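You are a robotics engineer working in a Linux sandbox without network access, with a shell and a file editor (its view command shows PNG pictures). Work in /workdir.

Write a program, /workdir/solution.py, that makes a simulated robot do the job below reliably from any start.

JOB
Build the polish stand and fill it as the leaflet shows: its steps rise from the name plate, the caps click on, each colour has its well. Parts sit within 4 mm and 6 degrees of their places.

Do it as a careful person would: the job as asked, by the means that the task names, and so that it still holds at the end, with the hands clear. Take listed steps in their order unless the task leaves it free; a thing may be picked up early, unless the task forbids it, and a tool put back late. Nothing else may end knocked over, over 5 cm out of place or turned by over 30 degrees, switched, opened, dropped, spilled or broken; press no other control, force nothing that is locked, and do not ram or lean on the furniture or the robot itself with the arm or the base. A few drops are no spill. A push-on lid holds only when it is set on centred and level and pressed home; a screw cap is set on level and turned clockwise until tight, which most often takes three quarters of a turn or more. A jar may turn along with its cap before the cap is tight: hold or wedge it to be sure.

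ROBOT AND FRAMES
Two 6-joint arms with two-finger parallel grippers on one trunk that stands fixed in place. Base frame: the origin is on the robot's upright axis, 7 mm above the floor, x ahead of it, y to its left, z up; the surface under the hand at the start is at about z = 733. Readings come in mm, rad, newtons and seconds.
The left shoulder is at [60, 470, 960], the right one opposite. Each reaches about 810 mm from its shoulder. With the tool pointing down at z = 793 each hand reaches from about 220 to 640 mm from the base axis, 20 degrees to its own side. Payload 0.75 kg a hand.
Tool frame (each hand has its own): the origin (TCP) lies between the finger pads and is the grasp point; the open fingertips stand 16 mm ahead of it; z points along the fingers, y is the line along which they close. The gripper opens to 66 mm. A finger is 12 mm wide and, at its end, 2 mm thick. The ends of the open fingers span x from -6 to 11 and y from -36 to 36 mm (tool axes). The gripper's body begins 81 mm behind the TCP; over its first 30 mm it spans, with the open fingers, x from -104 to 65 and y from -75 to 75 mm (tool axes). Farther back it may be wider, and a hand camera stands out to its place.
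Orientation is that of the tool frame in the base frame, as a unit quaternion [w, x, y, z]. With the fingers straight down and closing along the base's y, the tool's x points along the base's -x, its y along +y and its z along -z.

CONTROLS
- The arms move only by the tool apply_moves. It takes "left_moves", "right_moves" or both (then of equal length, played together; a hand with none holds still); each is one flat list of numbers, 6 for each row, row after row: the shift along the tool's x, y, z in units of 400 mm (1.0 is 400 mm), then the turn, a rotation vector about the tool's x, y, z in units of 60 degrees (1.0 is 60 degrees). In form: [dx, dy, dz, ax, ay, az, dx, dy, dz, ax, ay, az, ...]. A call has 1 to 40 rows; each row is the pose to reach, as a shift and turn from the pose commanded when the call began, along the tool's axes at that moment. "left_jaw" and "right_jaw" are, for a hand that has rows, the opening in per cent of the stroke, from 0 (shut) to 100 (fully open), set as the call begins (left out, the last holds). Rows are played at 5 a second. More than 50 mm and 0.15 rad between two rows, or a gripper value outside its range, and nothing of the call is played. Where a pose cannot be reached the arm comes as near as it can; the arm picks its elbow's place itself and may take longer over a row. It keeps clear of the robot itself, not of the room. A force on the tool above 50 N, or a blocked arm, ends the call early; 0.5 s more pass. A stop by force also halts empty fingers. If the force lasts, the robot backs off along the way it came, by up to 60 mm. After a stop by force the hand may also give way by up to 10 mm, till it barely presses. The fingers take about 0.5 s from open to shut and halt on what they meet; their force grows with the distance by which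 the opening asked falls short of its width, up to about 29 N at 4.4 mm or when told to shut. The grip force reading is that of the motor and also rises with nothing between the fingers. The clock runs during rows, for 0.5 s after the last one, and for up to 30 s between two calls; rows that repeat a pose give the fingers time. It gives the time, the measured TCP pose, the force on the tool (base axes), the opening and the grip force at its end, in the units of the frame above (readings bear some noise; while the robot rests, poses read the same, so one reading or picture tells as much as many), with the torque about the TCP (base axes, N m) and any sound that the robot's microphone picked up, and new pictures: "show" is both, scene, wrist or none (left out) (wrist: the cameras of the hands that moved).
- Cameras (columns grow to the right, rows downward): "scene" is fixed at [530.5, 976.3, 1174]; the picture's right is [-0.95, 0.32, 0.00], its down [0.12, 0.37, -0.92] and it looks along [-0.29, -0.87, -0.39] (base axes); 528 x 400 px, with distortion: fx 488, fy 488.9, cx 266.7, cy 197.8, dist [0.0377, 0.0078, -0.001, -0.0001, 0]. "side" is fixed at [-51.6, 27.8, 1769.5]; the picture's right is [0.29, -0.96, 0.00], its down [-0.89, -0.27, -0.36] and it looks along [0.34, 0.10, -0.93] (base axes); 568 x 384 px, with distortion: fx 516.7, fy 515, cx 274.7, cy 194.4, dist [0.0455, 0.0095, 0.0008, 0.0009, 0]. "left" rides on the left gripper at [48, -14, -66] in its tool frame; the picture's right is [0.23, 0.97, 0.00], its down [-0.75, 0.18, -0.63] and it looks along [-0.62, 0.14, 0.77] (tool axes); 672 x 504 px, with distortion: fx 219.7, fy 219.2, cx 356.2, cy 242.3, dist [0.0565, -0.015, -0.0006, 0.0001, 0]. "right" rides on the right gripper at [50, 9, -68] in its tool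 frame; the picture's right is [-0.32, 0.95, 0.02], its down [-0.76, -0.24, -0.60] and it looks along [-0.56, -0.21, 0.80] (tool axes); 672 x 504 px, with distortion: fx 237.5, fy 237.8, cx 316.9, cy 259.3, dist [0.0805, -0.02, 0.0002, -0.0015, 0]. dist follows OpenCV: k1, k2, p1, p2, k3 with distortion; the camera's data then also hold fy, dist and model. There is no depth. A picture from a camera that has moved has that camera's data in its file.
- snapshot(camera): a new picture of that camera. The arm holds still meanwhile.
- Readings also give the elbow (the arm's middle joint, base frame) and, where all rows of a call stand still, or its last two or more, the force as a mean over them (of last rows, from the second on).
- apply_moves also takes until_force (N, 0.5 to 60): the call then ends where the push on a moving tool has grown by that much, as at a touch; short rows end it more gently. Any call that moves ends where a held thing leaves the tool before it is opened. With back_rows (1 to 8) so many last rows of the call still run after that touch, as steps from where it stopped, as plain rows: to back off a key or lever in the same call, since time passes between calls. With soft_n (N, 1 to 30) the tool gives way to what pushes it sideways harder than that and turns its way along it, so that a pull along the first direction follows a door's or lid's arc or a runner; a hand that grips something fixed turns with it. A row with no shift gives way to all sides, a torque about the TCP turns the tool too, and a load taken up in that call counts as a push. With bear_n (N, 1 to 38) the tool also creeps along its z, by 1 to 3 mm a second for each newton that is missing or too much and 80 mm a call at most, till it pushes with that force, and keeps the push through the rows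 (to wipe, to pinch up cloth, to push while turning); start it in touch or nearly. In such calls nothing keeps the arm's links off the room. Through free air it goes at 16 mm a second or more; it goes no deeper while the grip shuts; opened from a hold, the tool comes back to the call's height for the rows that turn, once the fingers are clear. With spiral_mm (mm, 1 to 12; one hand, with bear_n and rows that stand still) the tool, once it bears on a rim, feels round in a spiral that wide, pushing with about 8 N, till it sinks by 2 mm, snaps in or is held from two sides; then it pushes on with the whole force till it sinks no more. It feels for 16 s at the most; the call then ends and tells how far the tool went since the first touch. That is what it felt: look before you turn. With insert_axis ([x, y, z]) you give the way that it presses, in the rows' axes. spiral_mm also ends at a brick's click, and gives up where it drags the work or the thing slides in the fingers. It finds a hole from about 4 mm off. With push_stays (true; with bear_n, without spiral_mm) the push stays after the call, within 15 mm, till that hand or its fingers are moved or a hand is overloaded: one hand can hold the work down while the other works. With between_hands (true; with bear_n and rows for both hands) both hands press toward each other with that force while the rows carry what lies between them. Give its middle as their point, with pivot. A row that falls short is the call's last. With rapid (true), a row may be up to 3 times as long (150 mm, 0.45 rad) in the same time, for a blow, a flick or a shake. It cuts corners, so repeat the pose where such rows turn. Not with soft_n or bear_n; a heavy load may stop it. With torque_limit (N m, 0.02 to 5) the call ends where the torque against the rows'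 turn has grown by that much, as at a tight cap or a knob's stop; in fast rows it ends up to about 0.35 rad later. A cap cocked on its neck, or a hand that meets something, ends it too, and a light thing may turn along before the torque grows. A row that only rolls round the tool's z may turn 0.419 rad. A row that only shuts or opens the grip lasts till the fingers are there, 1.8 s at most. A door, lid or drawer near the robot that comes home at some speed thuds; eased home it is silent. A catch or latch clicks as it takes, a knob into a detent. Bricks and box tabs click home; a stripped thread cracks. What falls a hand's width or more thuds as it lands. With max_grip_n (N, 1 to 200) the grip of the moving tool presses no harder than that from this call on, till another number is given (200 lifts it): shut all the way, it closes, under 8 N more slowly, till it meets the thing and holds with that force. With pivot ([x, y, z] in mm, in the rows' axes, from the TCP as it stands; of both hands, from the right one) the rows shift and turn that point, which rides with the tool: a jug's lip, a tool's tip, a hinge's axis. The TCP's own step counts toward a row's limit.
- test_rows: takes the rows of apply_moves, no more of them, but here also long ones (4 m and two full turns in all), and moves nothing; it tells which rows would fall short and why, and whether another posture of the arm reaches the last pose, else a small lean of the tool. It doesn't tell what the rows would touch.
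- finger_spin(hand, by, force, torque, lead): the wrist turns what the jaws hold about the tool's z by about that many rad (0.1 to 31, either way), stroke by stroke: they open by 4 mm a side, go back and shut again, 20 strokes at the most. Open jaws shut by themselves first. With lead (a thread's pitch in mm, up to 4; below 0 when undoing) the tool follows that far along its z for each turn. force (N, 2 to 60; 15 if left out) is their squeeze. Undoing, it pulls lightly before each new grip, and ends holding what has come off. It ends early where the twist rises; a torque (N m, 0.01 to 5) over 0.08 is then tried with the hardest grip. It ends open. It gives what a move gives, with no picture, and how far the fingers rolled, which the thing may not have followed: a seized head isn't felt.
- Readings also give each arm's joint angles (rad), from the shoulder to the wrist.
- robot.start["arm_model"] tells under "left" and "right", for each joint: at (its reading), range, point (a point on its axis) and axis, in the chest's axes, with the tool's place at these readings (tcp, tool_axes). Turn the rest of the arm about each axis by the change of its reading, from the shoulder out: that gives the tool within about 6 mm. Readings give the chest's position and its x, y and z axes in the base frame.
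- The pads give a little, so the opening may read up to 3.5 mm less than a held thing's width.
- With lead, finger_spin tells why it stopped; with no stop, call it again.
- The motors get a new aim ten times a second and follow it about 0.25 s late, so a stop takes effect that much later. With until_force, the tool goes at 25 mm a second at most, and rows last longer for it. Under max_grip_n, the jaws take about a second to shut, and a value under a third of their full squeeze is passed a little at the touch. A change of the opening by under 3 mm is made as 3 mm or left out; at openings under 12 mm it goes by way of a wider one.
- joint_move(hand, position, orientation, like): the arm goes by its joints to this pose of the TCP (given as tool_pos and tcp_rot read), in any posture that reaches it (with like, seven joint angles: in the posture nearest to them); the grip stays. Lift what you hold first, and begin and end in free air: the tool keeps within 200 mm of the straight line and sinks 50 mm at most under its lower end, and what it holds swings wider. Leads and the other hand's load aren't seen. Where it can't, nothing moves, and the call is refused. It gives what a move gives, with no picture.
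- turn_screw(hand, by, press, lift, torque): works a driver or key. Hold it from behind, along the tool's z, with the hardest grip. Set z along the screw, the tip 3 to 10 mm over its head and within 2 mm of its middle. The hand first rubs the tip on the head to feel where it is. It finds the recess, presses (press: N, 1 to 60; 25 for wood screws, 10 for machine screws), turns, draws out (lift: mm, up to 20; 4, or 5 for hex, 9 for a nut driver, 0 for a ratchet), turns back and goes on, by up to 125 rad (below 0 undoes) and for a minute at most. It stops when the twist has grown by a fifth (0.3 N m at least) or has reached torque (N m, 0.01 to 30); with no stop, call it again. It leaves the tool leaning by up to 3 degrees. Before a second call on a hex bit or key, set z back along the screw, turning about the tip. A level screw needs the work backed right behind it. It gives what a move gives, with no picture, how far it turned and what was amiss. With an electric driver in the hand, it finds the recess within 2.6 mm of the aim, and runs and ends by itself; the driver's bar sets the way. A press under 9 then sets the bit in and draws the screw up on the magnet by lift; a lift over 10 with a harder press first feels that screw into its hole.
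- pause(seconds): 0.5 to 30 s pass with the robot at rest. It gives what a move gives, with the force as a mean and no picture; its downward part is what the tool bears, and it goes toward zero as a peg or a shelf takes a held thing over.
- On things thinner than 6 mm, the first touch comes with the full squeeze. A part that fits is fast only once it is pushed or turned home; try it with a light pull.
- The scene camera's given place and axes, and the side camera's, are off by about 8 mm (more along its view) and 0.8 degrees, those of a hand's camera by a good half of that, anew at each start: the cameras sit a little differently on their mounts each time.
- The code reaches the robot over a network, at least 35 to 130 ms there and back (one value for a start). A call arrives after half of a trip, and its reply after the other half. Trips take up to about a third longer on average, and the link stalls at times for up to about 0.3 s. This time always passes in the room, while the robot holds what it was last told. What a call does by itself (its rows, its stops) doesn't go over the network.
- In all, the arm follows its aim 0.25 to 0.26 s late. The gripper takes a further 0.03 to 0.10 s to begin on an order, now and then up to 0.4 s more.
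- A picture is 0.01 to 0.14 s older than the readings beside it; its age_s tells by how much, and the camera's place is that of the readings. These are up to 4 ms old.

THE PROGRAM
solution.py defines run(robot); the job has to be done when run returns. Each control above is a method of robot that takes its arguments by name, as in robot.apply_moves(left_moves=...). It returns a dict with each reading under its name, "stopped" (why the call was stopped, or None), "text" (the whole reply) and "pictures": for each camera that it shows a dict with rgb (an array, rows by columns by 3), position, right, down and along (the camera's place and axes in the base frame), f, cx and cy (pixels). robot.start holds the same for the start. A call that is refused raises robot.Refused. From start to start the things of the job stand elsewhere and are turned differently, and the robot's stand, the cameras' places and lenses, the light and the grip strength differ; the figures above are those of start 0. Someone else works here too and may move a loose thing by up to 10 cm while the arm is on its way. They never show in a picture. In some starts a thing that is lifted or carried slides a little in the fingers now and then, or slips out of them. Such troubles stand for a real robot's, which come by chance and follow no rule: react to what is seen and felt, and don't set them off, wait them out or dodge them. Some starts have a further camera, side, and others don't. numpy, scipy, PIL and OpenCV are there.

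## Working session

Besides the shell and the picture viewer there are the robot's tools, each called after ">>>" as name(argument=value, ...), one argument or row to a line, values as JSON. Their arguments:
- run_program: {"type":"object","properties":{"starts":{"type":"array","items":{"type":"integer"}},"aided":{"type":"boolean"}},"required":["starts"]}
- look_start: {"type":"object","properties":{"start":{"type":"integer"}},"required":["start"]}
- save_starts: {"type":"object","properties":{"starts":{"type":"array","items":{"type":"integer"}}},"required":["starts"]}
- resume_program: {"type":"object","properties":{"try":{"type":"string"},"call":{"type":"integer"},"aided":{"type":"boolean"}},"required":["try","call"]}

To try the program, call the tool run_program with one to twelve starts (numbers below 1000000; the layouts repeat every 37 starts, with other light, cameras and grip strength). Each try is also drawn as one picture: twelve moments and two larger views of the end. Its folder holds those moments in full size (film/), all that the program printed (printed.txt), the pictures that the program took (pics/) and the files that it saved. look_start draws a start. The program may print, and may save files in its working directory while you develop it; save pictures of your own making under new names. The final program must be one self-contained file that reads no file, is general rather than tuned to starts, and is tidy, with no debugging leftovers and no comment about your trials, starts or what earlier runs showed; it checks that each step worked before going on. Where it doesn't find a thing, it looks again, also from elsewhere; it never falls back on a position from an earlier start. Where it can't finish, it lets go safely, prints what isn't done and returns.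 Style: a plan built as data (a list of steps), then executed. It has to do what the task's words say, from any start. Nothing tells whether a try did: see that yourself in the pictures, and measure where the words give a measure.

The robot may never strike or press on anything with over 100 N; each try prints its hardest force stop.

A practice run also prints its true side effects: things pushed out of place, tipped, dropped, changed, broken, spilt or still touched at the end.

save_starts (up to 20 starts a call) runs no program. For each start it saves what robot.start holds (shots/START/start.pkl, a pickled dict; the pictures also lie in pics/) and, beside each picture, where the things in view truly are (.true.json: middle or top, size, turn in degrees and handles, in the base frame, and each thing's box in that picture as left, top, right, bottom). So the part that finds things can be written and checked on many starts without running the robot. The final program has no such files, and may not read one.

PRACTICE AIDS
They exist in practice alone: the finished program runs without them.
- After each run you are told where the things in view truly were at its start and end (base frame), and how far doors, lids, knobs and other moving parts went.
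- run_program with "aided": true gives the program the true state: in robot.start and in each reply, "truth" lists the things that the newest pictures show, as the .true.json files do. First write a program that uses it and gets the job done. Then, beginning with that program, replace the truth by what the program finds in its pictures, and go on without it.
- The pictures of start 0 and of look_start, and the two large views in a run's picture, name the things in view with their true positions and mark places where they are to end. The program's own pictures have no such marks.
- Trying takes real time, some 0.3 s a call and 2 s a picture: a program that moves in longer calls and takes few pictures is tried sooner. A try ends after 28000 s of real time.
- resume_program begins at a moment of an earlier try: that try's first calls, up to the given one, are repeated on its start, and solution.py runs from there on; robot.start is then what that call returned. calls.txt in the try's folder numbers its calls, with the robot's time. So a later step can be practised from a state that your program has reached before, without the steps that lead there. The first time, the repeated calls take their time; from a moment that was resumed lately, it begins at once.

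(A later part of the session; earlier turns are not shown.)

```bash
cd /workdir && cat src/60_worker.py
```

```text
# ---------------------------------------------------------------- handling parts

IN_JAWS = (2, 0.4, 2, 0.005, 0.05, 0.01)
SLIPS = [(0, 0), (8, 0), (16, 0), (2, 0.16), (2, -0.16), (4, 0.3), (4, -0.3)]
RISER_ROOM = 4
DEAR = 5
MEETING = np.array([380, 0, 245])
LIFTS = (0, 45, 100, 170)
PRESSES = (8, 13, 18, 23, 27, 30, 33, 36, 40)


class Hands:
    """Both arms, one at work at a time, and the scene that they work in."""

    def __init__(self, robot):
        self.arms = [Arm(robot, name) for name in ("left", "right")]
        self.scene, self.spot, self.misses, self.clicked = None, None, [], set()

    def partner(self, arm):
        return self.arms[arm is self.arms[0]]

    def route(self, part, goals, rests, coming=(), ignoring=()):
        """The best route for a part; spare grips are tried where the usual ones serve badly."""
        terms = part, goals, rests, self.arms, self.scene.obstacles(part, *ignoring), self.misses, coming
        route = plan_route(*terms)
        if part.kind is SHELF and not route.hops:
            return plan_handover(*terms, MEETING + Z * self.scene.mat.lowest)
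        return route if route.cost < DEAR or part.kind not in SPARE_GRIPS else plan_route(*terms, spares=10)

    def way(self, arm, goal, opening):
        """Joint angles that lead up, across and down to a pose: a short way that keeps well clear of things."""
        body = hand_points(opening, arm.mount)[::2]
        if arm.load:
            body = np.r_[body, arm.load.at(arm.held).point(arm.load.kind.box)]
        start, best, least = arm.tool, None, np.inf
        obstacles = self.scene.obstacles(arm.load) + [Part(HAND, self.partner(arm).tool)]
        for rise, fall in sorted(combinations(LIFTS, LIFTS), key=sum):
            up, down = arm.climb(start, rise), arm.climb(goal, fall)[::-1]
            path = np.r_[up, np.linspace(up[-1], down[0], 40), down]
            links = arm.linkage.links(path)
            points = np.concatenate([carry(links[-1], body), carry(links[2], FOREARM)], 1)
            strides = norm(np.diff(points[:, ::9], axis=0), axis=2).max(1)
            if strides.sum() < least:
                room = clearance(points[1:], obstacles).min(1)
                cost = strides @ np.exp((ROOMY - room) / 5)
                if cost < least:
                    best, least = path, cost
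        return best

    def regain(self):
        """A stop of one arm resets the aims of both."""
        for arm in sorted(self.arms, key=lambda arm: arm.astray):
            arm.regain()

    def travel(self, arm, goal, **options):
        """Bring a hand to a pose through free air, with the other one parked unless it holds something out."""
        other = self.partner(arm)
        if arm.astray or other.astray:
            self.regain()
        if not (goal is arm.park or other.parked or other.load):
            self.travel(other, other.park)
        opening = max(arm.opening, options.get("opening", 0))
        if clearance(carry(arm.tool, hand_points(opening, arm.mount)), self.scene.obstacles(arm.load)).min() < 8:
            arm.line(backed(arm.tool, 40), pace=8)
        arm.follow(self.way(arm, goal, opening), **options)
        if norm(origin(arm.tool) - origin(goal)) > 20:
            arm.astray = True
            raise Trouble(f"the {arm.name} arm was held up")

    def look_from(self, tools, arms=None):
        """Take a picture from the easiest of some tool poses, or from above them; gives none or one view."""
        lifts = np.repeat([0, 30, 60], len(tools))
        choice = easiest(arms or self.arms, raised(np.concatenate([tools] * 3), lifts - ROOMY), STROKE,
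                         self.scene.obstacles(), lifts / 60)
        with suppress(Trouble):
            if choice:
                self.travel(choice[0], raised(choice[1], ROOMY), opening=STROKE, look=True)
                return [choice[0].view]
        return []

    def look_about(self, point, distance=150):
        """Pictures of a point from all the sides that can be reached."""
        return [view for yaw in range(-150, 180, 60) for view in self.look_from(np.concatenate(
            [pointing(point, yaw, tilt, np.arange(0, 360, 45)) @ frame(-distance * Z) for tilt in (30, 45)]))]

    def seen_load(self, arm, others=()):
        """The held part as the newest picture shows it; it may have slid down or swung."""
        def refitted(guess):
            return fit(guess, [arm.view], IN_JAWS, (6, 3, 1.5), pads, others=others)

        part, tool = arm.load, arm.view.tool
        pads = tool @ frame(FINGERTIPS - 8 * Z)
        if part.kind is CAP:
            fits = [fit(part.at(tool @ arm.held), [arm.view], np.multiply(IN_JAWS, 0.4), (2.5, 1.5), pads)]
        else:
            slips = [backed(pads, -slide) @ turn("y", angle) @ inverse(pads) for slide, angle in SLIPS]
            fits = [refitted(part.at(slip @ tool @ arm.held)) for slip in slips]
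        found = max(fits, key=lambda guess: (guess.support + 0.08 * (guess is fits[0])) * guess.seen / (guess.seen + 8))
        if found is not fits[0]: print("    SLID", np.array([100 * guess.support for guess in fits]).round())  #dev
        return found if found.sits_at(tool @ arm.held, 2.5, 0.03) else refitted(found)

    def refit_load(self, arm):
        found, tool = self.seen_load(arm), arm.view.tool
        print("    load", between(arm.held, inverse(tool) @ found.pose) * DEG, "%.2f" % found.support, found.seen)  #dev
        arm.load.pose, arm.held = found.pose, inverse(tool) @ found.pose
        rec(arm, "load", found, arm.held)  #dev

    def take(self, part, hop):
        """Come down on a part, aiming anew from each picture; grip it and lift it."""
        arm, grip, part.pose, self.spot = hop.arm, hop.grip, hop.start, part.middle
        hold = grip.pose(part.scale, askew=True)
        rise = part.point(part.kind.corners)[:, 2].max() - part.point(grip.point)[2]
        self.travel(arm, backed(part.pose @ hold, rise + 32), opening=grip.opening(part.scale), look=True)
        for height in (rise + 12, 7):
            if not self.scene.refit(part, [arm.view], RESTING, (6, 2)):
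                raise Trouble(f"the {part.kind.name} is not where it was")
            arm.line(backed(part.pose @ hold, height), pace=8, look=height > rise + 10)
        arm.line(part.pose @ hold, pace=3)
        self.misses.append(part.pose @ hold)
        if norm(between(arm.tool, part.pose @ hold)[:3]) > 5.5:
            raise Trouble(f"the fingers did not get round the {part.kind.name}")
        arm.stay(3, opening=0)
        print("    closed", arm.opening, between(part.pose @ hold, arm.tool) * DEG)  #dev
        if not -5.5 < arm.opening - grip.width * part.scale < 2.5 + 20 * abs(grip.skew):
            if arm.opening < 2:
                self.scene.parts.remove(part)
            arm.stay(2, opening=grip.opening(part.scale))
            raise Trouble(f"the fingers missed the {part.kind.name}")
        held = inverse(arm.tool) @ part.pose @ frame(grip.point * part.scale)
        held = swing(held, held[:3, :3] @ grip.turned[:3, 1], Y)
        held[1, 3] = 0
        arm.load, arm.grip, arm.held, arm.refuge = part, grip, held @ frame(-grip.point * part.scale), part.pose
        rec(arm, "took", part, arm.held)  #dev
        giver = self.partner(arm)
        if giver.load is part:
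            giver.load, arm.refuge = None, hop.end
            giver.stay(3, opening=giver.grip.opening(part.scale))
            giver.line(giver.tool @ frame(-60 * Z), pace=10)
        self.lift(arm)
        self.misses.pop()

    def lift(self, arm):
        """Lift the held part; a side is eased out of its slot, where it could wedge."""
        start = arm.tool
        for stir in (0.5, 1, 2, 3) if arm.load.kind is SIDE else ():
            arm.ease()
            arm.line(raised(frame(origin(arm.tool), start[:3, :3]), 14), pace=1, stir=stir)
            print("    lift", between(start, arm.tool) * DEG, arm.force)  #dev
            if arm.tool[2, 3] > start[2, 3] + 10:
                break
        arm.line(raised(start, 30), pace=8)

    def release(self, arm, expected):
        """Let go and draw back. Tells whether the part is seen near where it is expected or was let go."""
        part, self.spot = arm.load, origin(arm.tool)
        part.pose = arm.tool @ arm.held
        arm.ease()
        arm.load = None
        arm.stay(2, opening=arm.grip.opening(part.scale), look=True)
        views = [arm.view]
        rise = part.point(part.kind.corners)[:, 2].max() - carry(arm.tool, FINGERTIPS)[2]
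        arm.line(backed(arm.tool, rise + 22), pace=10, look=True)
        found = max((fit(guess, views + [arm.view], SETTLING, (4, 2), others=self.scene.others(part))
                     for guess in (part.at(expected), part)), key=lambda guess: guess.support)
        print("    let go", between(expected, part.pose) * DEG, "seen", between(expected, found.pose) * DEG, "%.2f" % found.support, found.seen)  #dev
        part.pose = found.pose
        rec(arm, "left", found, expected)  #dev
        return found.support > 0.3

    def set_down(self, arm, pose):
        """Put the held part down in a resting pose."""
        part = arm.load
        self.travel(arm, raised(pose, 25) @ inverse(arm.held), look=True)
        self.refit_load(arm)
        for height, pace in ((6, 6), (-1.5, 2)):
            arm.line(raised(pose, height) @ inverse(arm.held), pace=pace)
        if not self.release(arm, pose):
            raise Trouble(f"the {part.kind.name} did not stay where it was put")

    def sight(self, arm, seat):
        """The seat's pose as the newest picture shows it."""
        if arm.load:
            self.refit_load(arm)
        if not self.scene.track_stand([arm.view]):
            raise Trouble("the stand is not where it was")
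        if seat.bearer:
            self.scene.refit(self.scene.seated[seat.bearer], [arm.view], STEADY, (2,))
        return self.scene.pose_of(seat)

    def insert(self, arm, seat, pose):
        """Lower the held part into its seat, stirring more each time that it is held up at the entry."""
        def over(height):
            shy = scene.base.pose[:3, 0] * RISER_ROOM * (part.kind is SHELF and height > entry + 2)
            return frame(height * Z - shy) @ pose @ inverse(arm.held)

        def way_left():
            return arm.tool[2, 3] - over(0)[2, 3]

        def centred():
            return norm(between(over(0), arm.tool)[:2]) < (4 if part.kind is CAP else 7)

        def sunk():
            """Go down the rest of the way; tells whether the part did so too, rather than swing in the fingers."""
            for pace, sway in ((1.5, 0.5), (0.3, 2.5), (0.3, 4)):
                arm.line(raised(arm.tool, -way_left() - 2) if sway < 1 else over(-1), pace=pace, stir=sway, look=True)
                tilt = angle_between(self.seen_load(arm, scene.others(part)).up, Z)
                print("    swung %.1f" % np.degrees(tilt))  #dev
                if tilt > (0.07 if part.kind is SIDE else 0.14):
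                    return False
                if way_left() < 2.5:
                    break
                print("    jam", between(pose, arm.tool @ arm.held) * DEG, arm.force)  #dev
            return True

        part, scene = arm.load, self.scene
        spin, entry = inverse(scene.pose_of(seat)) @ pose, seat.entry * part.scale
        inside = 0.55 * entry - 2.3
        self.clicked.discard(seat)
        self.travel(arm, over(entry + 25), look=True)
        pose, self.spot = self.sight(arm, seat) @ spin, origin(pose)
        for stir in (1, 1.5, 2, 2.5, 3):
            arm.line(over(entry + 8), pace=6, look=True)
            pose = self.sight(arm, seat) @ spin
            if part.kind is SHELF:
                arm.line(over(entry + 4), pace=3)
            arm.line(over(entry + 2), pace=3)
            print("    above", between(pose, arm.tool @ arm.held) * DEG)  #dev
            if centred():
                arm.line(over(inside), pace=0.4, stir=stir)
            print("    in %.1f" % inside, between(pose, arm.tool @ arm.held) * DEG, arm.force)  #dev
            if way_left() < inside + 3 and centred() and (part.kind is CAP or sunk()):
                break
            arm.line(raised(arm.tool, entry + 16 - way_left()), pace=6)
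        else:
            raise Trouble(f"the {part.kind.name} does not go in")
        seen = self.release(arm, pose)
        scene.track_stand([arm.view])
        if not (seen and part.sits_at(scene.pose_of(seat), 4, 0.09)):
            raise Trouble(f"the {part.kind.name} does not sit right")

    def has_clicked(self, seat):
        """A snap means that the cap nearest to the hand went home, a pop that it came off."""
        for arm in self.arms:
            for sound, place in arm.sounds:
                nearest = min(CAP_SEATS, key=lambda other: norm(origin(self.scene.pose_of(other)) - place))
                if "snap" in sound:
                    self.clicked.add(nearest)
                elif "pop" in sound:
                    self.clicked.discard(nearest)
            arm.sounds = []
        return seat in self.clicked

    def point_at(self, part, point):
        """Bring shut fingertips over a point on top of a part; gives the arm and the pose in which they touch it."""
        stances = combinations([np.degrees(heading(point - arm.linkage.shoulder)) for arm in self.arms],
                               (0, 10, 20, 30, 40), range(0, 360, 30))
        turns = pointing((0, 0, 0), *stances.T)
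        corners = carry(turns, FINGERTIPS + combinations((-6, 6), (-2, 2), [0]))
        low = np.exp(-2 * (corners[..., 2:] - corners[..., 2:].min(1, keepdims=True)))
        tools = frame(point - (corners * low).sum(1) / low.sum(1)) @ turns
        self.spot = part.middle
        choice = easiest(self.arms, tools, 0, self.scene.obstacles(part),
                         4 * awkward(stances[:, 1]) + 4 * turns[:, 2, 1] ** 2 + doubt(tools, self.misses))
        if not choice:
            raise Trouble(f"the {part.kind.name} is out of reach")
        self.travel(choice[0], raised(choice[1], 22), opening=0, look=True)
        return choice

    def press_home(self, seat):
        """Press a cap with the shut fingertips, harder and harder, till it snaps."""
        if self.has_clicked(seat):
            return
        cap = self.scene.seated[seat]
        top = Z * (CAP.height + 2) * cap.scale
        point = origin(self.scene.pose_of(seat)) + top
        arm, tool = self.point_at(cap, point)
        tool = frame(origin(self.sight(arm, seat)) + top - point) @ tool
        for _ in range(3):
            arm.line(raised(tool, 10), pace=6)
            arm.line(raised(tool, 1), pace=3)
            if norm(between(tool, arm.tool)[:2]) < 1.3:
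                break
        print(arm.robot.n, "   press", arm.name, tool[:3, 2], between(tool, arm.tool) * DEG)  #dev
        aim, touch = tool, carry(arm.tool, FINGERTIPS)
        self.misses.append(tool)
        for force in PRESSES:
            drift = carry(arm.tool, FINGERTIPS) - touch
            if self.has_clicked(seat) or drift[2] < -9:
                break
            aim = frame(drift * [-0.5, -0.5, 0]) @ aim
            arm.push(aim, force)
            print("    push", force, carry(arm.tool, FINGERTIPS) - carry(tool, FINGERTIPS), arm.force)  #dev
        arm.ease()
        arm.line(raised(arm.tool, 20), pace=5)
        if not self.has_clicked(seat):
            raise Trouble("the cap did not click")

    def carry_out(self, route, seat=None):
        """Follow a route till the part is let go; tells whether that was at its end."""
        hop, part = route.hops[0], route.part
        print(hop.arm.robot.n, "HOP", desc(route.part), "%.1f" % route.cost, " | ".join(map(hd, route.hops)))  #dev
        self.take(part, hop)
        if route.handover:
            self.travel(hop.arm, hop.end @ inverse(hop.arm.held), look=True)
            self.refit_load(hop.arm)
            error, hop = part.pose @ inverse(hop.end), route.hops[1]
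            self.take(part, hop._replace(start=error @ hop.start))
        last = hop is route.hops[-1]
        if last and seat:
            self.insert(hop.arm, seat, hop.end)
        else:
            self.set_down(hop.arm, hop.end)
        return last

    def free_hands(self):
        """Put down whatever is held, at a free place near by."""
        for arm in self.arms:
            part = arm.load
            if part:
                arm.stay(2)
                if arm.opening < arm.grip.width * part.scale / 3:
                    arm.load, self.spot = None, origin(arm.tool) * [1, 1, 0] + Z * self.scene.base.middle[2]
                    self.scene.parts.remove(part)
                    continue
                poses, costs = map(np.array, zip(*self.scene.rests(part), (arm.refuge, 9)))
                tools = (poses[:, None] @ part.kind.spins[::3]).reshape(-1, 4, 4) @ inverse(arm.held)
                costs = np.repeat(costs, len(tools) // len(poses)) + norm(between(arm.tool, tools)[:, 3:5], axis=1)
                near = np.argsort(costs + strain(arm, tools))[:60]
                choice = easiest([arm], tools[near], arm.grip.opening(part.scale), self.scene.obstacles(part),
                                 costs[near])
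                self.set_down(arm, (choice[1] if choice else tools[near[0]]) @ arm.held)
```

```bash
cd /workdir && cat src/70_job.py
```

```text
# ---------------------------------------------------------------- the steps of the job

# Where the left hand looks round from (x, y, z, yaw, tilt, spin); the right one mirrors it.
SURVEY = [(370, 470, 940, 90, 45, 0), (480, 390, 950, -80, -10, 155), (460, 540, 940, -20, 40, 150),
          (260, 200, 970, -90, 25, -100), (420, 150, 960, -130, 40, -115), (270, -80, 950, -95, 10, -90),
          (360, 140, 940, -105, -25, -45), (220, 380, 950, 50, 40, 130), (240, 420, 990, 10, 40, 100),
          (470, -20, 1010, -50, 40, 130), (470, -50, 930, -10, 45, -180), (480, 170, 960, 15, 35, -145),
          (480, 320, 950, 20, 25, -150), (480, 400, 1010, -45, 20, 110), (470, 460, 950, 75, -35, -175),
          (360, 620, 1010, 25, 40, 95), (440, 620, 940, 25, -25, 65), (260, 620, 1010, 120, 5, 135)]


class Worker(Hands):
    """Does the steps. Each one checks its own result and raises Trouble where that is amiss."""

    def __init__(self, robot):
        super().__init__(robot)
        self.calibration = Calibration(self.arms)
        self.random = np.random.default_rng(0)
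        self.views, self.chart, self.done, self.rounds = [], None, set(), 0

    def survey_poses(self, arm):
        """The poses to look round from; from the second round on they are varied."""
        change = self.random.uniform((-30, -40, 0, -15, -8, -20), (0, 40, 20, 15, 8, 20), (len(SURVEY), 6))
        rows = (SURVEY + change * (self.rounds > 0)) * ([1, arm.outward] * 3)
        return pointing(rows[:, :3], *rows.T[3:])

    def get_bearings(self):
        """Look round, calibrate the arms by what they see, and find the base and the leaflet."""
        for arm in self.arms:
            arm.regain()
            arm.line(raised(arm.tool, arm.park[2, 3] - arm.tool[2, 3]))
            arm.sweep(arm.park)
        for arm in self.arms:
            for pose in self.survey_poses(arm):
                arm.sweep(pose, look=True)
                self.views.append(arm.view)
                self.calibration.add(arm.view)
            arm.sweep(arm.park)
            arm.white = white_of(self.views[-len(SURVEY):])
        self.rounds += 1
        if self.calibration.solve([0.08, 0.04, 0.02, 0.01, 0.005, 0.003, 0.002, 0.002, 0.002]) < 200:
            raise Trouble("the pictures have too little in common")
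        print("   matches", self.calibration.solve([]))  #dev
        base = find_base(self.views)
        if not base:
            raise Trouble("the base is not to be seen")
        mat = Part(MAT, base.pose @ turn("z", np.pi * (base.pose[0, 0] < 0)), base.scale)
        leaflet = find_leaflet(self.calibration, mat.lowest)
        if not leaflet:
            raise Trouble("the leaflet is not to be seen")
        self.scene = Scene(with_plate_found(base.at(mat.pose), self.views), mat, leaflet)
        self.scene.fixtures += find_parts(BASIN, 1, self.views, mat, [base])
        self.calibration = None

    def still_holds(self, step):
        if step.action is Worker.press_home and not self.has_clicked(step.seat):
            return False
        return not step.seat or step.seat in self.scene.seated

    def take_stock(self):
        """Look where the hands last were, and all round if parts are still missing then."""
        self.free_hands()
        views = self.views or self.look_about(np.r_[self.spot[:2], min(self.spot[2], self.scene.base.lowest + 70)])
        self.views = []
        self.scene.update(views)
        if any(self.scene.missing(seat.kind) for seat in SEATS):
            views += [view for arm in self.arms for pose in self.survey_poses(arm)
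                      for view in self.look_from(pose @ turn("z", np.radians([0, -25, 25])), [arm])]
            self.scene.update(views)
        for cap in self.scene.loose(CAP):
            if cap.up[2] < 0.9 and len(nearest_views(views, cap.middle, within=230)) < 4:
                self.scene.check_stance(cap, views + self.look_about(cap.middle))
        self.scene.seated = {seat: part for seat, part in self.scene.seated.items() if part in self.suited(seat)}
        self.done = {step for step in self.done if self.still_holds(step)}
        print(self.arms[0].robot.n, "STOCK", len(views), [self.scene.missing(k) for k in GRIPS]); self.last_views = views; dump_state(self, f"state_{self.arms[0].robot.n}.pkl"); self.last_views = None  #dev

    def route_aside(self, part, coming, ignoring=()):
        """The route to a place where the part stands upright and will be easy to take."""
        rests, goals = self.scene.rests(part, coming), []
        for pose, cost in rests:
            if pose[2, 2] > 0.9:
                reach = min(norm((origin(pose) - arm.linkage.shoulder)[:2]) for arm in self.arms)
                goals.append((pose, cost + max(reach - 540, 0) / 60))
        return self.route(part, goals, rests, coming, ignoring)

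    def put_aside(self, part, coming):
        """Tells whether the part could be moved."""
        for _ in range(4):
            route = self.route_aside(part, coming)
            if not route.hops or self.carry_out(route):
                return bool(route.hops)
        raise Trouble(f"the {part.kind.name} cannot be set upright")

    def make_room(self, route):
        """Put aside one loose part that is in the way of a route's first or last grip; tells whether there was one."""
        scene, part = self.scene, route.part
        for hop, pose in [(hop, hop.start) for hop in route.hops[:1]] + [(hop, hop.end) for hop in route.hops[-1:]]:
            hand = carry(pose @ hop.grip.pose(part.scale, pose is hop.start),
                         hand_points(hop.grip.opening(part.scale), hop.arm.mount))
            gaps = {other: other.distance(hand).min() for other in scene.loose(*GRIPS) if other is not part}
            zone = Part(ZONE, frame(np.r_[hand[:, :2].mean(0), scene.mat.pose[2, 3]]))
            for other in sorted(gaps, key=gaps.get):
                if gaps[other] < 8 and self.put_aside(other, scene.still_to_come() + [zone]):
                    return True
        return False

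    def misplaced(self, part, coming):
        """Whether a part is a fallen bottle, or lies where the coming parts would touch it or cut it off."""
        now, later = (plan_route(part, [(part.levelled(), 0)], [], self.arms,
                                 self.scene.obstacles(*self.scene.parts) + more).cost for more in ([], coming))
        return (part.kind is BOTTLE and part.up[2] < 0.9 or later >= max(now + 1, 4)
                or clearance(part.point(part.kind.box), coming).min() < 12)

    def lay_out(self):
        """Stand fallen bottles up and clear the room that the stand will need."""
        coming = self.scene.still_to_come()
        waiting = [part for part in self.scene.loose(BOTTLE, CAP, SHELF) if self.misplaced(part, coming)]
        waiting.sort(key=lambda part: self.route_aside(part, coming).cost)
        for part in waiting:
            for _ in range(4):
                if self.put_aside(part, coming):
                    break
                print("   stuck", desc(part))  #dev
                if not self.make_room(self.route_aside(part, coming, self.scene.loose(*GRIPS))):
                    break

    def read_chart(self):
        """Read each well's colour off the leaflet's view from above."""
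        leaflet = self.scene.leaflet
        chart = leaflet.pose @ frame(np.r_[CHART, 0])
        facing = np.degrees(heading(-leaflet.up))
        views = [view for aside in (-25, 0, 25) for view in self.look_from(np.concatenate(
            [pointing(origin(chart), facing + aside, tilt, np.arange(0, 360, 45)) @ frame(-distance * Z)
             for tilt in (35, 50) for distance in (110, 160)]))]
        found = fit(leaflet, views, (3, 3, 0.5, 0, 0, 0.01), axes=chart, others=self.scene.parts)
        self.chart = chart_tints(views, found, self.scene.parts)
        print("   chart", len(views), "%.2f" % found.support, between(leaflet.pose, found.pose) * DEG); self.chart_view = views[:1]  #dev
        if found.support < 0.3 or np.isnan(self.chart[:, 0]).sum() > 1:
            raise Trouble("the chart cannot be read")

    def suited(self, seat):
        """The known parts that a seat may take: for a well, only the bottle of its colour."""
        parts = self.scene.all(seat.kind)
        if seat.kind is not BOTTLE or not parts:
            return parts
        number = match_tints(self.chart, np.array([bottle.tint for bottle in parts])).get(seat.well)
        return [] if number is None else [parts[number]]

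    def route_to_seat(self, parts, pose, ignoring=()):
        routes = [self.route(part, [(pose, 0)], self.scene.rests(part), ignoring=ignoring) for part in parts]
        return min(routes, key=lambda route: route.cost)

    def pull_out(self, shelf):
        """Drag a shelf away from a fixture that leaves the hand no room; tells whether there was one."""
        body, shifts = shelf.point(SHELF.box), circle(25)
        if abs(shelf.up[2]) < 0.9 or clearance(body, self.scene.fixtures).min() > 25:
            return False
        shift = shifts[clearance(body + shifts[:, None], self.scene.fixtures, 50).min(1).argmax()]
        arm, tool = self.point_at(shelf, shelf.middle + Z * SHELF.height / 2)
        arm.line(tool, pace=3)
        arm.follow(arm.path(raised(tool, -5), frame(shift) @ raised(tool, -5)), pace=2)
        print("    pulled", between(tool, arm.tool) * DEG, arm.force)  #dev
        arm.line(raised(arm.tool, 30), pace=8)
        shelf.pose = frame(shift) @ shelf.pose
        self.take_stock()
        return True

    def install(self, seat):
        """Bring a part into a seat, carry by carry, till it is seen to sit there."""
        scene = self.scene
        for _ in range(8):
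            parts, pose = [part for part in self.suited(seat) if part in scene.loose(seat.kind)], scene.pose_of(seat)
            if not parts:
                raise Trouble("it is not to be found")
            for part in parts:
                if part.sits_at(pose, 4, 0.09):
                    scene.seated[seat] = part
                    return scene.move_stand(scene.base.pose)
            body = parts[0].at(pose).point(seat.kind.box)
            in_way = [other for other in scene.loose(*GRIPS) if other.distance(body).min() < 2]
            parts = [part for part in parts if part in in_way] or parts
            if any(self.put_aside(other, scene.still_to_come()) for other in in_way if other not in parts):
                continue
            route = self.route_to_seat(parts, pose)
            if route.cost >= DEAR:
                unhindered = self.route_to_seat(parts, pose, scene.loose(*GRIPS))
                if unhindered.cost < route.cost - 2.5 and self.make_room(unhindered):
                    continue
            if route.hops:
                self.carry_out(route, seat)
            elif not (seat.kind is SHELF and self.pull_out(route.part)):
                self.spot = route.part.middle
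                scene.parts.remove(route.part)
                break
        raise Trouble("there is no way to get it there")

    def inspect(self):
        """Look the finished stand over; what is amiss counts as not done."""
        self.spot = self.scene.base.point(70 * Z)
        self.take_stock()
        if not all(map(self.still_holds, PLAN)):
            raise Trouble("not all is in its place")

    def withdraw(self):
        """Put down what is held and bring both hands clear."""
        if self.scene:
            self.free_hands()
            for arm in self.arms:
                if not arm.parked:
                    self.travel(arm, arm.park, opening=STROKE)


Step = namedtuple("Step", "name action seat", defaults=[None])
STOCK = Step("find the parts", Worker.take_stock)
WITHDRAW = Step("take the hands away", Worker.withdraw)
PLAN = [
    Step("find the base and the leaflet", Worker.get_bearings),
    STOCK,
    Step("lay the parts out", Worker.lay_out),
    Step("read the chart", Worker.read_chart),
    *[Step(f"fit the {seat.name}", Worker.install, seat) for seat in SIDE_SEATS + SHELF_SEATS],
    *[Step(f"{verb} the {seat.name}", action, seat) for seat in CAP_SEATS
      for verb, action in (("put on", Worker.install), ("click on", Worker.press_home))],
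    *[Step(f"put in the {seat.name}", Worker.install, seat) for seat in BOTTLE_SEATS],
    Step("look the stand over", Worker.inspect),
]
MOST_TRIES = 9


def attempt(robot, worker, step):
    """Tells whether a step worked. It also fails where its pictures leave too little to compute with."""
    arguments = [step.seat] if step.seat else []
    try:
        step.action(worker, *arguments)
        return True
    except (Trouble, robot.Refused, ValueError, LookupError, cv2.error) as trouble:
        print(robot.n, "TROUBLE", "" if isinstance(trouble, (Trouble, robot.Refused)) else "CRASH " + __import__("traceback").format_exc(), end=" ")  #dev
        print(f"{step.name}: {trouble}")
        return False


def run(robot):
    """Always do the plan's first step that is not done; after a failure, see first how things stand."""
    worker, tries = Worker(robot), Counter()
    robot.worker = worker  #dev
    while steps := [step for step in PLAN if step not in worker.done]:
        step = steps[0]
        tries[step] += 1
        if tries[step] > MOST_TRIES:
            break
        print(robot.n, "STEP", step.name, "cpu %.0f" % time.process_time())  #dev
        if attempt(robot, worker, step):
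            worker.done.add(step)
            tries.pop(STOCK, None)
        else:
            worker.done.discard(STOCK)
    if not any(attempt(robot, worker, WITHDRAW) for _ in range(MOST_TRIES)):
        steps.append(WITHDRAW)
    for step in steps:
        print("not done:", step.name)
```

```bash
cd /workdir && cat src/34_find.py src/32_fit.py
```

```text
# ---------------------------------------------------------------- finding parts

FREE = (8, 8, 8, 0.2, 0.2, 0.2)
TUMBLED = (4, 4, 4, 0.02, 0.02, 0.3)
MAP_PITCH = 4
MAP = grid(np.arange(150, 900, MAP_PITCH), np.arange(-640, 900, MAP_PITCH), [0])[:, :, 0]


def vote(views, look, points):
    """From -1 to 1: how well the views agree that points have a look. Near views count more."""
    total, weight = 0, 0.1
    for view in views:
        shown = view.shows(look, view.project(points))
        shown = shown * np.minimum(300 / norm(points - view.eye, axis=-1), 1) ** 2
        total, weight = total + shown, weight + abs(shown)
    return total / weight


def brightness(views, points, normal=Z):
    """Log brightness at a grid of points, each view taken against its own mean."""
    total, weight = 0, 0.1
    for view in views:
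        level = np.log(view.colours(points).sum(2) + 30)
        level -= np.log(view.rgb[::8, ::8].sum(2) + 30).mean()
        steep = np.isfinite(level) * (unit(view.eye - points) @ normal) ** 4
        total, weight = total + np.nan_to_num(level) * steep, weight + steep
    return total / weight


def pattern_places(picture, pieces, count, yaws=np.radians(np.arange(-90, 90, 5))):
    """The level poses on the MAP at which pieces stand out best from their surroundings."""
    cells = int(norm(pieces[0].half[:2]) + 16) // MAP_PITCH
    patch = grid(*[np.arange(-cells, cells + 1) * MAP_PITCH] * 2, [0])[:, :, 0]
    scores = []
    for yaw in yaws:
        kernel = 0
        for piece in pieces:
            gap = piece.distance(patch @ turn("z", yaw)[:3, :3] + Z * piece.middle[2])
            inside, around = gap <= 0, (gap > 0) & (gap < 12)
            kernel += (inside / inside.sum() - around / around.sum()) * (-1 if piece.look == "dark" else 1)
        scores.append(cv2.filter2D(picture.astype(np.float32), -1, kernel, borderType=cv2.BORDER_CONSTANT))
    best, which = np.max(scores, 0), np.argmax(scores, 0)
    peaks = sorted(zip(*np.nonzero(best == maximum_filter(best, 15))), key=lambda cell: -best[cell])
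    return [(best[cell], frame(MAP[cell]) @ turn("z", yaws[which[cell]])) for cell in peaks[:count]]


def crossings(starts, ways, other_starts, other_ways):
    """Where pairs of rays come closest, how close, and the sine of the angle between them."""
    normal = np.cross(ways, other_ways)
    square = np.maximum(dot(normal, normal), 1e-9)
    span = other_starts - starts
    first = starts + ways * (dot(np.cross(span, other_ways), normal) / square)[..., None]
    second = other_starts + other_ways * (dot(np.cross(span, ways), normal) / square)[..., None]
    return (first + second) / 2, norm(first - second, axis=-1), np.sqrt(square)


def blob_rays(view, look):
    depth = cv2.distanceTransform(view.mask(look), cv2.DIST_L2, 3)
    core = (depth > 1.2) & (depth > 0.7 * cv2.dilate(depth, np.ones((13, 13))))
    _, _, sizes, centres = cv2.connectedComponentsWithStats(core.astype(np.uint8))
    rays = view.rays(centres[np.argsort(-sizes[:, cv2.CC_STAT_AREA])])[1:]
    return rays[rays[:, 2] < -0.15][:60]


def spots(views, look, low, high):
    """Middles of small things of a look between two heights, the best attested first."""
    rays = [blob_rays(view, look) for view in views]
    points = [np.zeros((0, 3))]
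    for k, view in enumerate(views):
        for other, other_rays in zip(views[:k], rays):
            point, miss, sine = crossings(view.eye, rays[k][:, None], other.eye, other_rays[None])
            inside = ((point > MAP[0, 0] + Z * low) & (point < MAP[-1, -1] + Z * high)).all(-1)
            points.append(point[inside & (miss < 3) & (sine > 0.15)])
    points = np.concatenate(points)
    points = points[vote(views, look, points) > 0]
    tree = cKDTree(points)
    left, found = np.ones(len(points), bool), []
    for k in np.argsort(-tree.query_ball_point(points, 3, return_length=True)):
        if left[k]:
            found.append(points[tree.query_ball_point(points[k], 4)].mean(0))
            left[tree.query_ball_point(found[-1], 11)] = False
    return found


def well_seen(part):
    return part.seen > min(1.5 * part.kind.extent, 200)


def best_first(parts):
    return sorted(parts, key=lambda part: -part.support * part.seen / (part.seen + part.kind.extent / 2))


def best_fit(guesses, views, others, play=FREE, reach=7):
    """Fit every guess roughly, and then the best of them closely."""
    near = nearest_views(views, guesses[0].middle, 10)
    best = best_first(fit(guess, near[:6], play, (reach,), others=others) for guess in guesses)[0]
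    return fit(best, near, play, (reach / 2, 2), others=others)


def apart(point, others, gap=3):
    return all(other.distance(point) > gap for other in others)


def borne(part, mat, known, slack):
    """Whether a part could rest where it is: on the table, the mat or the stand. On the leaflet it is a drawing."""
    if not apart(part.middle, [other for other in known if other.kind is LEAFLET], 14):
        slack = 6
    corners = part.point(part.kind.corners)
    feet = corners[corners[:, 2] < part.lowest + 4] - 3 * Z
    return -9 < part.lowest - mat.lowest < slack or any(
        other.distance(feet).min() < 3 for other in known if other.kind in (BASE, SHELF))


def find_base(views):
    places = []
    for height in range(740, 790, 10):
        picture = brightness(views, MAP + Z * height)
        places += [(score, raised(pose, height - BASE.height))
                   for score, pose in pattern_places(picture, BASE.pieces[1:], 2)]
    for _, pose in sorted(places, key=lambda place: -place[0]):
        base = fit(Part(BASE, pose), nearest_views(views, origin(pose), 16), FREE, (12, 6, 3, 2), growth=0.03)
        if base.backing[1:].min() > 0.4:
            return base
    return None


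def find_leaflet(calibration, floor):
    """The sloping plane that holds most features, slid along itself till the chart is in its place."""
    points, miss, sine = crossings(*calibration.rays())
    points = points[(miss < 1) & (sine > 0.15) & (points[:, 2] > floor + 25) & (abs(points[:, 0] - 700) < 300)]
    trios = np.random.default_rng(0).choice(points, (500, 3))
    normals = unit(np.cross(trios[:, 1] - trios[:, 0], trios[:, 2] - trios[:, 0]))
    on = abs(normals @ points.T - dot(normals, trios[:, 0])[:, None]) < 2
    points = points[on[np.argmax(on.sum(1) * (abs(abs(normals[:, 2]) - 0.5) < 0.3))]]
    normal = np.linalg.eigh(np.cov(points.T))[1][:, 0]
    normal *= np.sign(normal[2])
    plane = frame(points.mean(0), np.roll(upright_axes(normal), -1, 1))
    plane = plane @ frame(Y * ((floor - plane[2, 3]) / plane[2, 1] + 158))
    strip = grid(np.arange(-300, 500, 2), CHART[1] + np.arange(-30, 31, 5), [0])[:, :, 0]
    level = np.quantile(brightness(nearest_views(calibration.views, origin(plane), 12), carry(plane, strip),
                                   normal), 0.9, axis=1)
    score = np.convolve(level, np.repeat([1 / 12, -1 / 45, 1 / 12], [6, 45, 6]), "valid")
    guess = Part(LEAFLET, plane @ frame(X * (strip[28 + score.argmax(), 0, 0] - CHART[0])))
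    chart = guess.pose @ frame(np.r_[CHART, 0])
    leaflet = fit(guess, nearest_views(calibration.views, origin(chart)), (5, 5, 0.5, 0, 0, 0), axes=chart)
    return leaflet if leaflet.backing[1] > 0.4 else None


def with_walls_found(basin, views):
    """Move each wall of a basin to where its rim shows best."""
    for way in np.array([(0, -1), (-1, 0), (1, 0), (0, 1)]):
        rim = basin.kind.pieces[1]
        kinds = [basin_kind(rim.middle[:2] + way * step, rim.half[:2] + abs(way) * step) for step in range(-24, 25, 6)]
        basin = best_first(fit(Part(kind, basin.pose, basin.scale), views, (4, 4, 2, 0, 0, 0.005), (8, 3), growth=0.01)
                           for kind in kinds)[0]
    return basin


def find_basins(views, mat, known):
    rim = BASIN.pieces[1]
    band = [slab(look, (0, 0), rim.half[:2] + width, 0, radius=rim.radius + width)
            for look, width in (("light", 5), ("dark", -7))]
    picture = vote(views, "edge", MAP + Z * (mat.lowest + rim.middle[2]))
    guesses = [Part(BASIN, raised(pose, mat.lowest)) for way in mat.pose[:3, :2].T
               for _, pose in pattern_places(picture, band, 12, [heading(way)])]
    fits = [fit(guess, views, (8, 8, 3, 0, 0, 0.05), (16, 8, 4, 2), growth=0.01)
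            for guess in guesses if apart(guess.middle, known + [mat], 130)]
    fits = [with_walls_found(basin, views) for basin in best_first(fits)[:2]]
    return [basin for basin in best_first(fits) if basin.support > 0.45]


def level_shelf_places(views, mat):
    for height in mat.middle[2] + np.array([10, 25, 40]):
        picture = np.maximum(vote(views, "bamboo", MAP + Z * height), -0.6)
        for score, pose in pattern_places(picture, SHELF.pieces[:1], 8):
            if score > 0.4:
                yield [raised(pose, height - 12)]


def leaning_shelf_places(views, mat, known):
    """Poses all round the long axis of each heap of points in space that look like bamboo."""
    layers = (MAP[::2, ::2] + Z * (mat.lowest + height) for height in range(6, 190, 8))
    points = np.concatenate([layer[vote(views, "bamboo", layer) > 0.6] for layer in layers])
    points = points[clearance(points, known) > 4]
    tree = cKDTree(points)
    labels = connected_components(tree.sparse_distance_matrix(tree, 12))[1]
    for label, size in Counter(labels).most_common(3):
        if size > 30:
            heap = points[labels == label]
            along = frame(heap.mean(0), upright_axes(np.linalg.eigh(np.cov(heap.T))[1][:, -1])) @ turn("z", np.pi / 2)
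            yield along @ turn("y", np.arange(12) * np.pi / 6) @ frame(-Z * SHELF.height / 2)


def find_shelves(views, mat, known):
    """Each shelf is taken with that face up which the wells in sight bear out best."""
    for poses in chain(level_shelf_places(views, mat), leaning_shelf_places(views, mat, known)):
        guesses = [Part(SHELF, pose, mat.scale) for pose in poses]
        if apart(guesses[0].middle, known):
            shelf = best_fit(guesses, views, known, reach=12)
            shelf = max((best_fit([guess], views, known) for guess in (shelf, shelf.overturned())),
                        key=lambda guess: (guess.support - 0.25) * guess.seen)
            if shelf.support > 0.5:
                yield shelf


def find_sides(views, mat, known):
    floor = mat.lowest
    pegs = [peg for peg in spots(views, "copper", floor, floor + 145) if apart(peg, known)][:40]
    low_peg, high_peg = (SIDE.pieces[k].middle * mat.scale for k in (-3, -1))
    own = frame((low_peg + high_peg) / 2, upright_axes(high_peg - low_peg))
    for high in sorted(pegs, key=lambda peg: -peg[2]):
        for low in pegs:
            middle = (low + high) / 2
            if (abs(norm(high - low) - norm(high_peg - low_peg)) > 7 or vote(views, "copper", middle) < -0.5
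                    or not (apart(high, known) and apart(low, known))):
                continue
            poses = frame(middle, upright_axes(high - low)) @ turn("x", np.arange(4) * np.pi / 2) @ inverse(own)
            guesses = [Part(SIDE, pose, mat.scale) for pose in poses]
            guesses = [guess for guess in guesses if -8 < guess.lowest - floor < 32 and guess.up[2] > -0.3]
            if guesses:
                side = best_fit(guesses, views, known)
                if side.support > 0.45 and side.backing[-3:].min() > 0.3:
                    yield side


def hollowness(cap, views, others):
    """Above zero if the end that should be open shows a dark hole, below if it is plain, zero if unseen."""
    total, weight = 0, 0.02
    hole, rim = np.r_[[0 * Z], circle(1.6, 5)], circle(4.7, 12)
    points = cap.point(0.75 * hole[:, None] + np.r_[hole, rim])
    for view in nearest_views(views, cap.middle, 12):
        level = np.log(view.colours(points).sum(2) + 20)
        facing = (unit(cap.middle - view.eye) @ cap.up - 0.5) * (200 / norm(view.eye - cap.middle)) ** 2
        if facing > 0 and np.isfinite(level).all() and not hidden(points[0], view.eye, others).any():
            depth = np.quantile(level[:, len(hole):], 0.1, axis=1) - level[:, :len(hole)].min(1)
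            total, weight = total + facing * (np.clip(depth.max(), 0, 0.5) - 0.2), weight + facing
    return total / weight


def stance_of(cap, views, others):
    """The cap standing, upside down or lying, whichever its outline and its hole bear out best."""
    def merit(guess):
        return guess.support + 0.5 * hollowness(guess, near, others) + 0.1 * abs(guess.up[2])

    near = nearest_views(views, cap.middle, 8)
    standing = turn("x", np.array([0, np.pi]))
    lying = turn("z", np.arange(12) * np.pi / 6) @ turn("y", np.pi / 2)
    for turns in (np.r_[standing, lying[::2]], np.r_[standing, lying]):
        if cap.support < 0.65 or abs(cap.up[2]) < 0.9:
            cap = max([cap] + [fit(cap.at(pose), near, TUMBLED, (4, 2.5, 2), others=others)
                               for pose in frame(cap.middle) @ turns @ frame(-Z * CAP.height / 2)], key=merit)
    return max(cap, cap.overturned(), key=lambda guess: hollowness(guess, views, others))


def find_caps(views, mat, known):
    def standing_out(point):
        return (vote(views, "copper", point + circle(4, 8)).mean()
                - np.quantile(vote(views, "copper", point + circle(15)), 0.85))

    points = [point for point in spots(views, "copper", mat.lowest, mat.lowest + 135) if apart(point, known, 4)]
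    guesses = [Part(CAP, frame(point - Z * CAP.height / 2), mat.scale)
               for point in sorted(points, key=standing_out, reverse=True)]
    guesses = [guess for guess in guesses if borne(guess, mat, known, 32)]
    for cap in best_first(best_fit([guess], views, known, TUMBLED, 5) for guess in guesses[:12]):
        if cap.support > 0.2 and standing_out(cap.middle) > 0.1 and apart(cap.middle, known, 4.5):
            cap = stance_of(cap, views, known)
            if (cap.support + min(standing_out(cap.middle), 0.6) / 2 > 0.68
                    and apart(cap.middle, [part for part in known if part.kind is CAP], 6)):
                yield cap


def find_bottles(views, mat, known):
    floor = mat.lowest
    leans = np.radians(np.r_[[(0, 0)], combinations(np.arange(0, 360, 20), [55, 72, 90])])
    turns = turn("z", leans[:, 0]) @ turn("y", leans[:, 1]) @ frame(-BOTTLE.pieces[1].middle * mat.scale)
    axis = np.outer([15, 25, 41, 47, 56, 62], Z)
    for point in spots(views, "dark", floor + 5, floor + 185):
        guesses = [Part(BOTTLE, pose, mat.scale) for pose in frame(point) @ turns] if apart(point, known) else []
        guesses = [guess for guess in guesses if borne(guess, mat, known, 32 if guess.up[2] > 0.9 else 22)]
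        if not guesses:
            continue
        dark = vote(views, "dark", np.array([guess.point(axis) for guess in guesses])) @ [-1, -1, 1, 1, 1, 1] / 6
        dark += [0.3 * (guess.up[2] > 0.9) for guess in guesses]
        guesses = [guesses[k] for k in np.argsort(-dark)[:8] if dark[k] > max(dark.max() - 0.3, 0.1)]
        if guesses:
            bottle = best_fit(guesses, views, known)
            if bottle.support > 0.5 and bottle.backing[1] > 0.5:
                yield bottle


FINDERS = {BASIN: find_basins, SHELF: find_shelves, BOTTLE: find_bottles, SIDE: find_sides, CAP: find_caps}


def find_parts(kind, count, views, mat, known):
    """Up to so many parts of a kind that are not known yet."""
    known, found = list(known), []
    for part in FINDERS[kind](views, mat, known) if count > 0 else ():
        if well_seen(part) and apart(part.middle, known):
            known.append(part)
            found.append(part)
            if len(found) == count:
                break
    return found
# ---------------------------------------------------------------- fitting a part to pictures

SIGHT = np.r_[1.5, 3.5, np.arange(7, 170, 6)]
ACROSS = np.arange(-15, 16)


def hidden(points, eye, others, margin=-0.3):
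    """Which points other parts hide from the eye."""
    rays = points[:, None] + unit(eye - points)[:, None] * SIGHT[:, None]
    covered = np.zeros(len(points), bool)
    for other in others:
        near = np.flatnonzero(norm(rays[:, ::3] - other.middle, axis=2).min(1) < other.kind.extent + 12)
        if len(near):
            covered[near] |= other.distance(rays[near]).min(1) < margin
    return covered


def outline(part, view, others=()):
    """Visible points of a part's outline (in its own axes), their outward way in the picture
    and the piece that each belongs to."""
    points, tangents, owners = [], [], []
    for number, piece in enumerate(part.kind.pieces):
        if piece.look is None:
            continue
        pixels = view.project(part.point(piece.corners)).astype(np.float32)
        order = cv2.convexHull(pixels, returnPoints=False)[:, 0]
        order = np.r_[order, order[0]]
        length = np.r_[0, np.cumsum(norm(np.diff(pixels[order], axis=0), axis=1))]
        if cv2.contourArea(pixels[order]) <= 0.9 * length[-1]:
            continue
        count = int(np.clip(length[-1] / 4, 10, 70))
        marks = np.interp((np.arange(count) + 0.5) / count * length[-1], length, np.arange(len(order)))
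        start, end = piece.corners[order[marks.astype(int)]], piece.corners[order[marks.astype(int) + 1]]
        points.extend(start + (end - start) * (marks % 1)[:, None])
        tangents.extend(unit(end - start))
        owners.extend([number] * count)
    points, tangents, owners = np.reshape(points, (-1, 3)), np.reshape(tangents, (-1, 3)), np.array(owners, int)
    pixels = view.project(part.point(points))
    keep = np.flatnonzero(view.shows("anything", pixels) > 0)
    rays = points[keep, None] + unit(part.local(view.eye) - points[keep])[:, None] * SIGHT[:, None]
    looks = np.array([piece.look for piece in part.kind.pieces])[owners[keep]]
    covered = hidden(part.point(points[keep]), view.eye, others)
    for number, piece in enumerate(part.kind.pieces):
        if piece.solid:
            seam = (looks == piece.look) & (piece.distance(points[keep]) < 0.5)
            covered |= (owners[keep] != number) & (seam | (piece.distance(rays).min(1) < -0.1))
    keep = keep[~covered]
    along = unit(view.project(part.point(points[keep] + 0.2 * tangents[keep])) - pixels[keep])
    return points[keep], along[:, ::-1] * [1, -1], owners[keep]


def edges_across(view, pixels, outward, stride, looks):
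    """Places (pixels outward) and strengths (0 to 1) of the edges that cross short lines."""
    line = pixels[:, None] + (outward * stride[:, None])[:, None] * ACROSS[:, None]
    aside = (outward[:, ::-1] * [1, -1])[:, None]
    colours = sum(cv2.remap(view.rgb, (line + k * aside).astype(np.float32), None, cv2.INTER_LINEAR)
                  .astype(np.float32) for k in (-0.8, 0, 0.8)) / 3
    change = (2 * (colours[:, 1:-3] - colours[:, 3:-1]) + colours[:, :-4] - colours[:, 4:]) / 3
    size = norm(change, axis=2)
    before, peak, after = size[:, :-2], size[:, 1:-1], size[:, 2:]
    lighter = change[:, 1:-1].sum(2) > 0
    warmth = np.log((colours[..., 0] + 8) / (colours[..., 2] + 8))
    warmer = warmth[:, :-6] - warmth[:, 6:] > 0.015
    looks = looks[:, None]
    fitting = np.select([looks == "dark", looks == "light", looks == "plain"], [~lighter, lighter, True], warmer)
    fitting &= (peak >= before) & (peak > after) & (view.shows("anything", line[:, 3:-3]) > 0)
    fine = np.clip((after - before) / np.maximum(2 * (2 * peak - before - after), 1e-6), -0.5, 0.5)
    return (ACROSS[3:-3] + fine) * stride[:, None], fitting * peak ** 2 / (peak ** 2 + 20 ** 2), 1 - 2.0 * lighter


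def gather_edges(part, views, axes, reach, others):
    """For each outline point: the edges near it, the pixels to a mm there, its piece, and how
    it moves when the part shifts, turns (both in the given axes) and grows."""
    found = []
    looks = np.array([piece.look for piece in part.kind.pieces])
    for view in views:
        local, outward, owners = outline(part, view, others)
        if len(local):
            points = part.point(local)
            pixels = view.project(points)
            slope = np.stack([dot(view.project(points + 0.1 * axis) - pixels, outward) / 0.1
                              for axis in axes[:3, :3].T], 1)
            grow = dot(slope, (points - origin(part.pose)) @ axes[:3, :3])
            zoom = norm(slope, axis=1)
            found.append(edges_across(view, pixels, outward, np.maximum(0.55, reach * zoom / 12), looks[owners])
                         + (zoom, owners, np.c_[slope, np.cross(carry(inverse(axes), points), slope), grow]))
    return [np.concatenate(column) for column in zip(*found)]


def fit(part, views, play, reaches=(6, 2), axes=None, growth=0.0, others=()):
    """The part, moved so that its outline lies on the pictures' edges.

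    `play` is how far it is likely to be off along and about the axes. The result's `support`
    is the share of its visible outline that has an edge, and `seen` is how much was visible.
    """
    axes = frame(part.middle) if axes is None else axes
    spread = np.r_[play, growth, 0.3]
    result, total = part.at(part.pose), np.zeros(8)
    for reach in reaches:
        found = gather_edges(result, views, axes, reach, others)
        if not found:
            return part.at(part.pose)
        place, strength, glare, zoom, owners, moves = found
        start = total[:7].copy()
        for blur in np.geomspace(reach / 2, max(reach / 10, 0.3), 8):
            miss = place - (moves @ ((total[:7] - start) * spread[:7]))[:, None] - glare * total[7] * spread[7]
            width = np.maximum(blur * zoom, 0.6)
            belief = strength * np.exp(-0.5 * (miss / width[:, None]) ** 2)
            belief *= strength / (belief.sum(1, keepdims=True) + 0.1)
            weight = belief.sum(1) + 1e-9
            rows = np.c_[moves, dot(belief, glare) / weight] * spread
            weighted = rows.T * weight / (0.6 + width ** 2)
            total += np.linalg.solve(weighted @ rows + np.eye(8), weighted @ (dot(belief, miss) / weight) - total)
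        step = (total[:7] - start) * spread[:7]
        result.pose = axes @ nudge(np.eye(4), step[:6]) @ inverse(axes) @ result.pose
        result.scale *= 1 + step[6]
    backing = (strength * (abs(miss) < np.maximum(0.6 * zoom, 0.9)[:, None])).max(1)
    result.support, result.seen = backing.mean(), len(backing)
    result.backing = np.array([backing[owners == k].sum() / max(np.sum(owners == k), 8)
                               for k in range(len(part.kind.pieces))])
    return result
```

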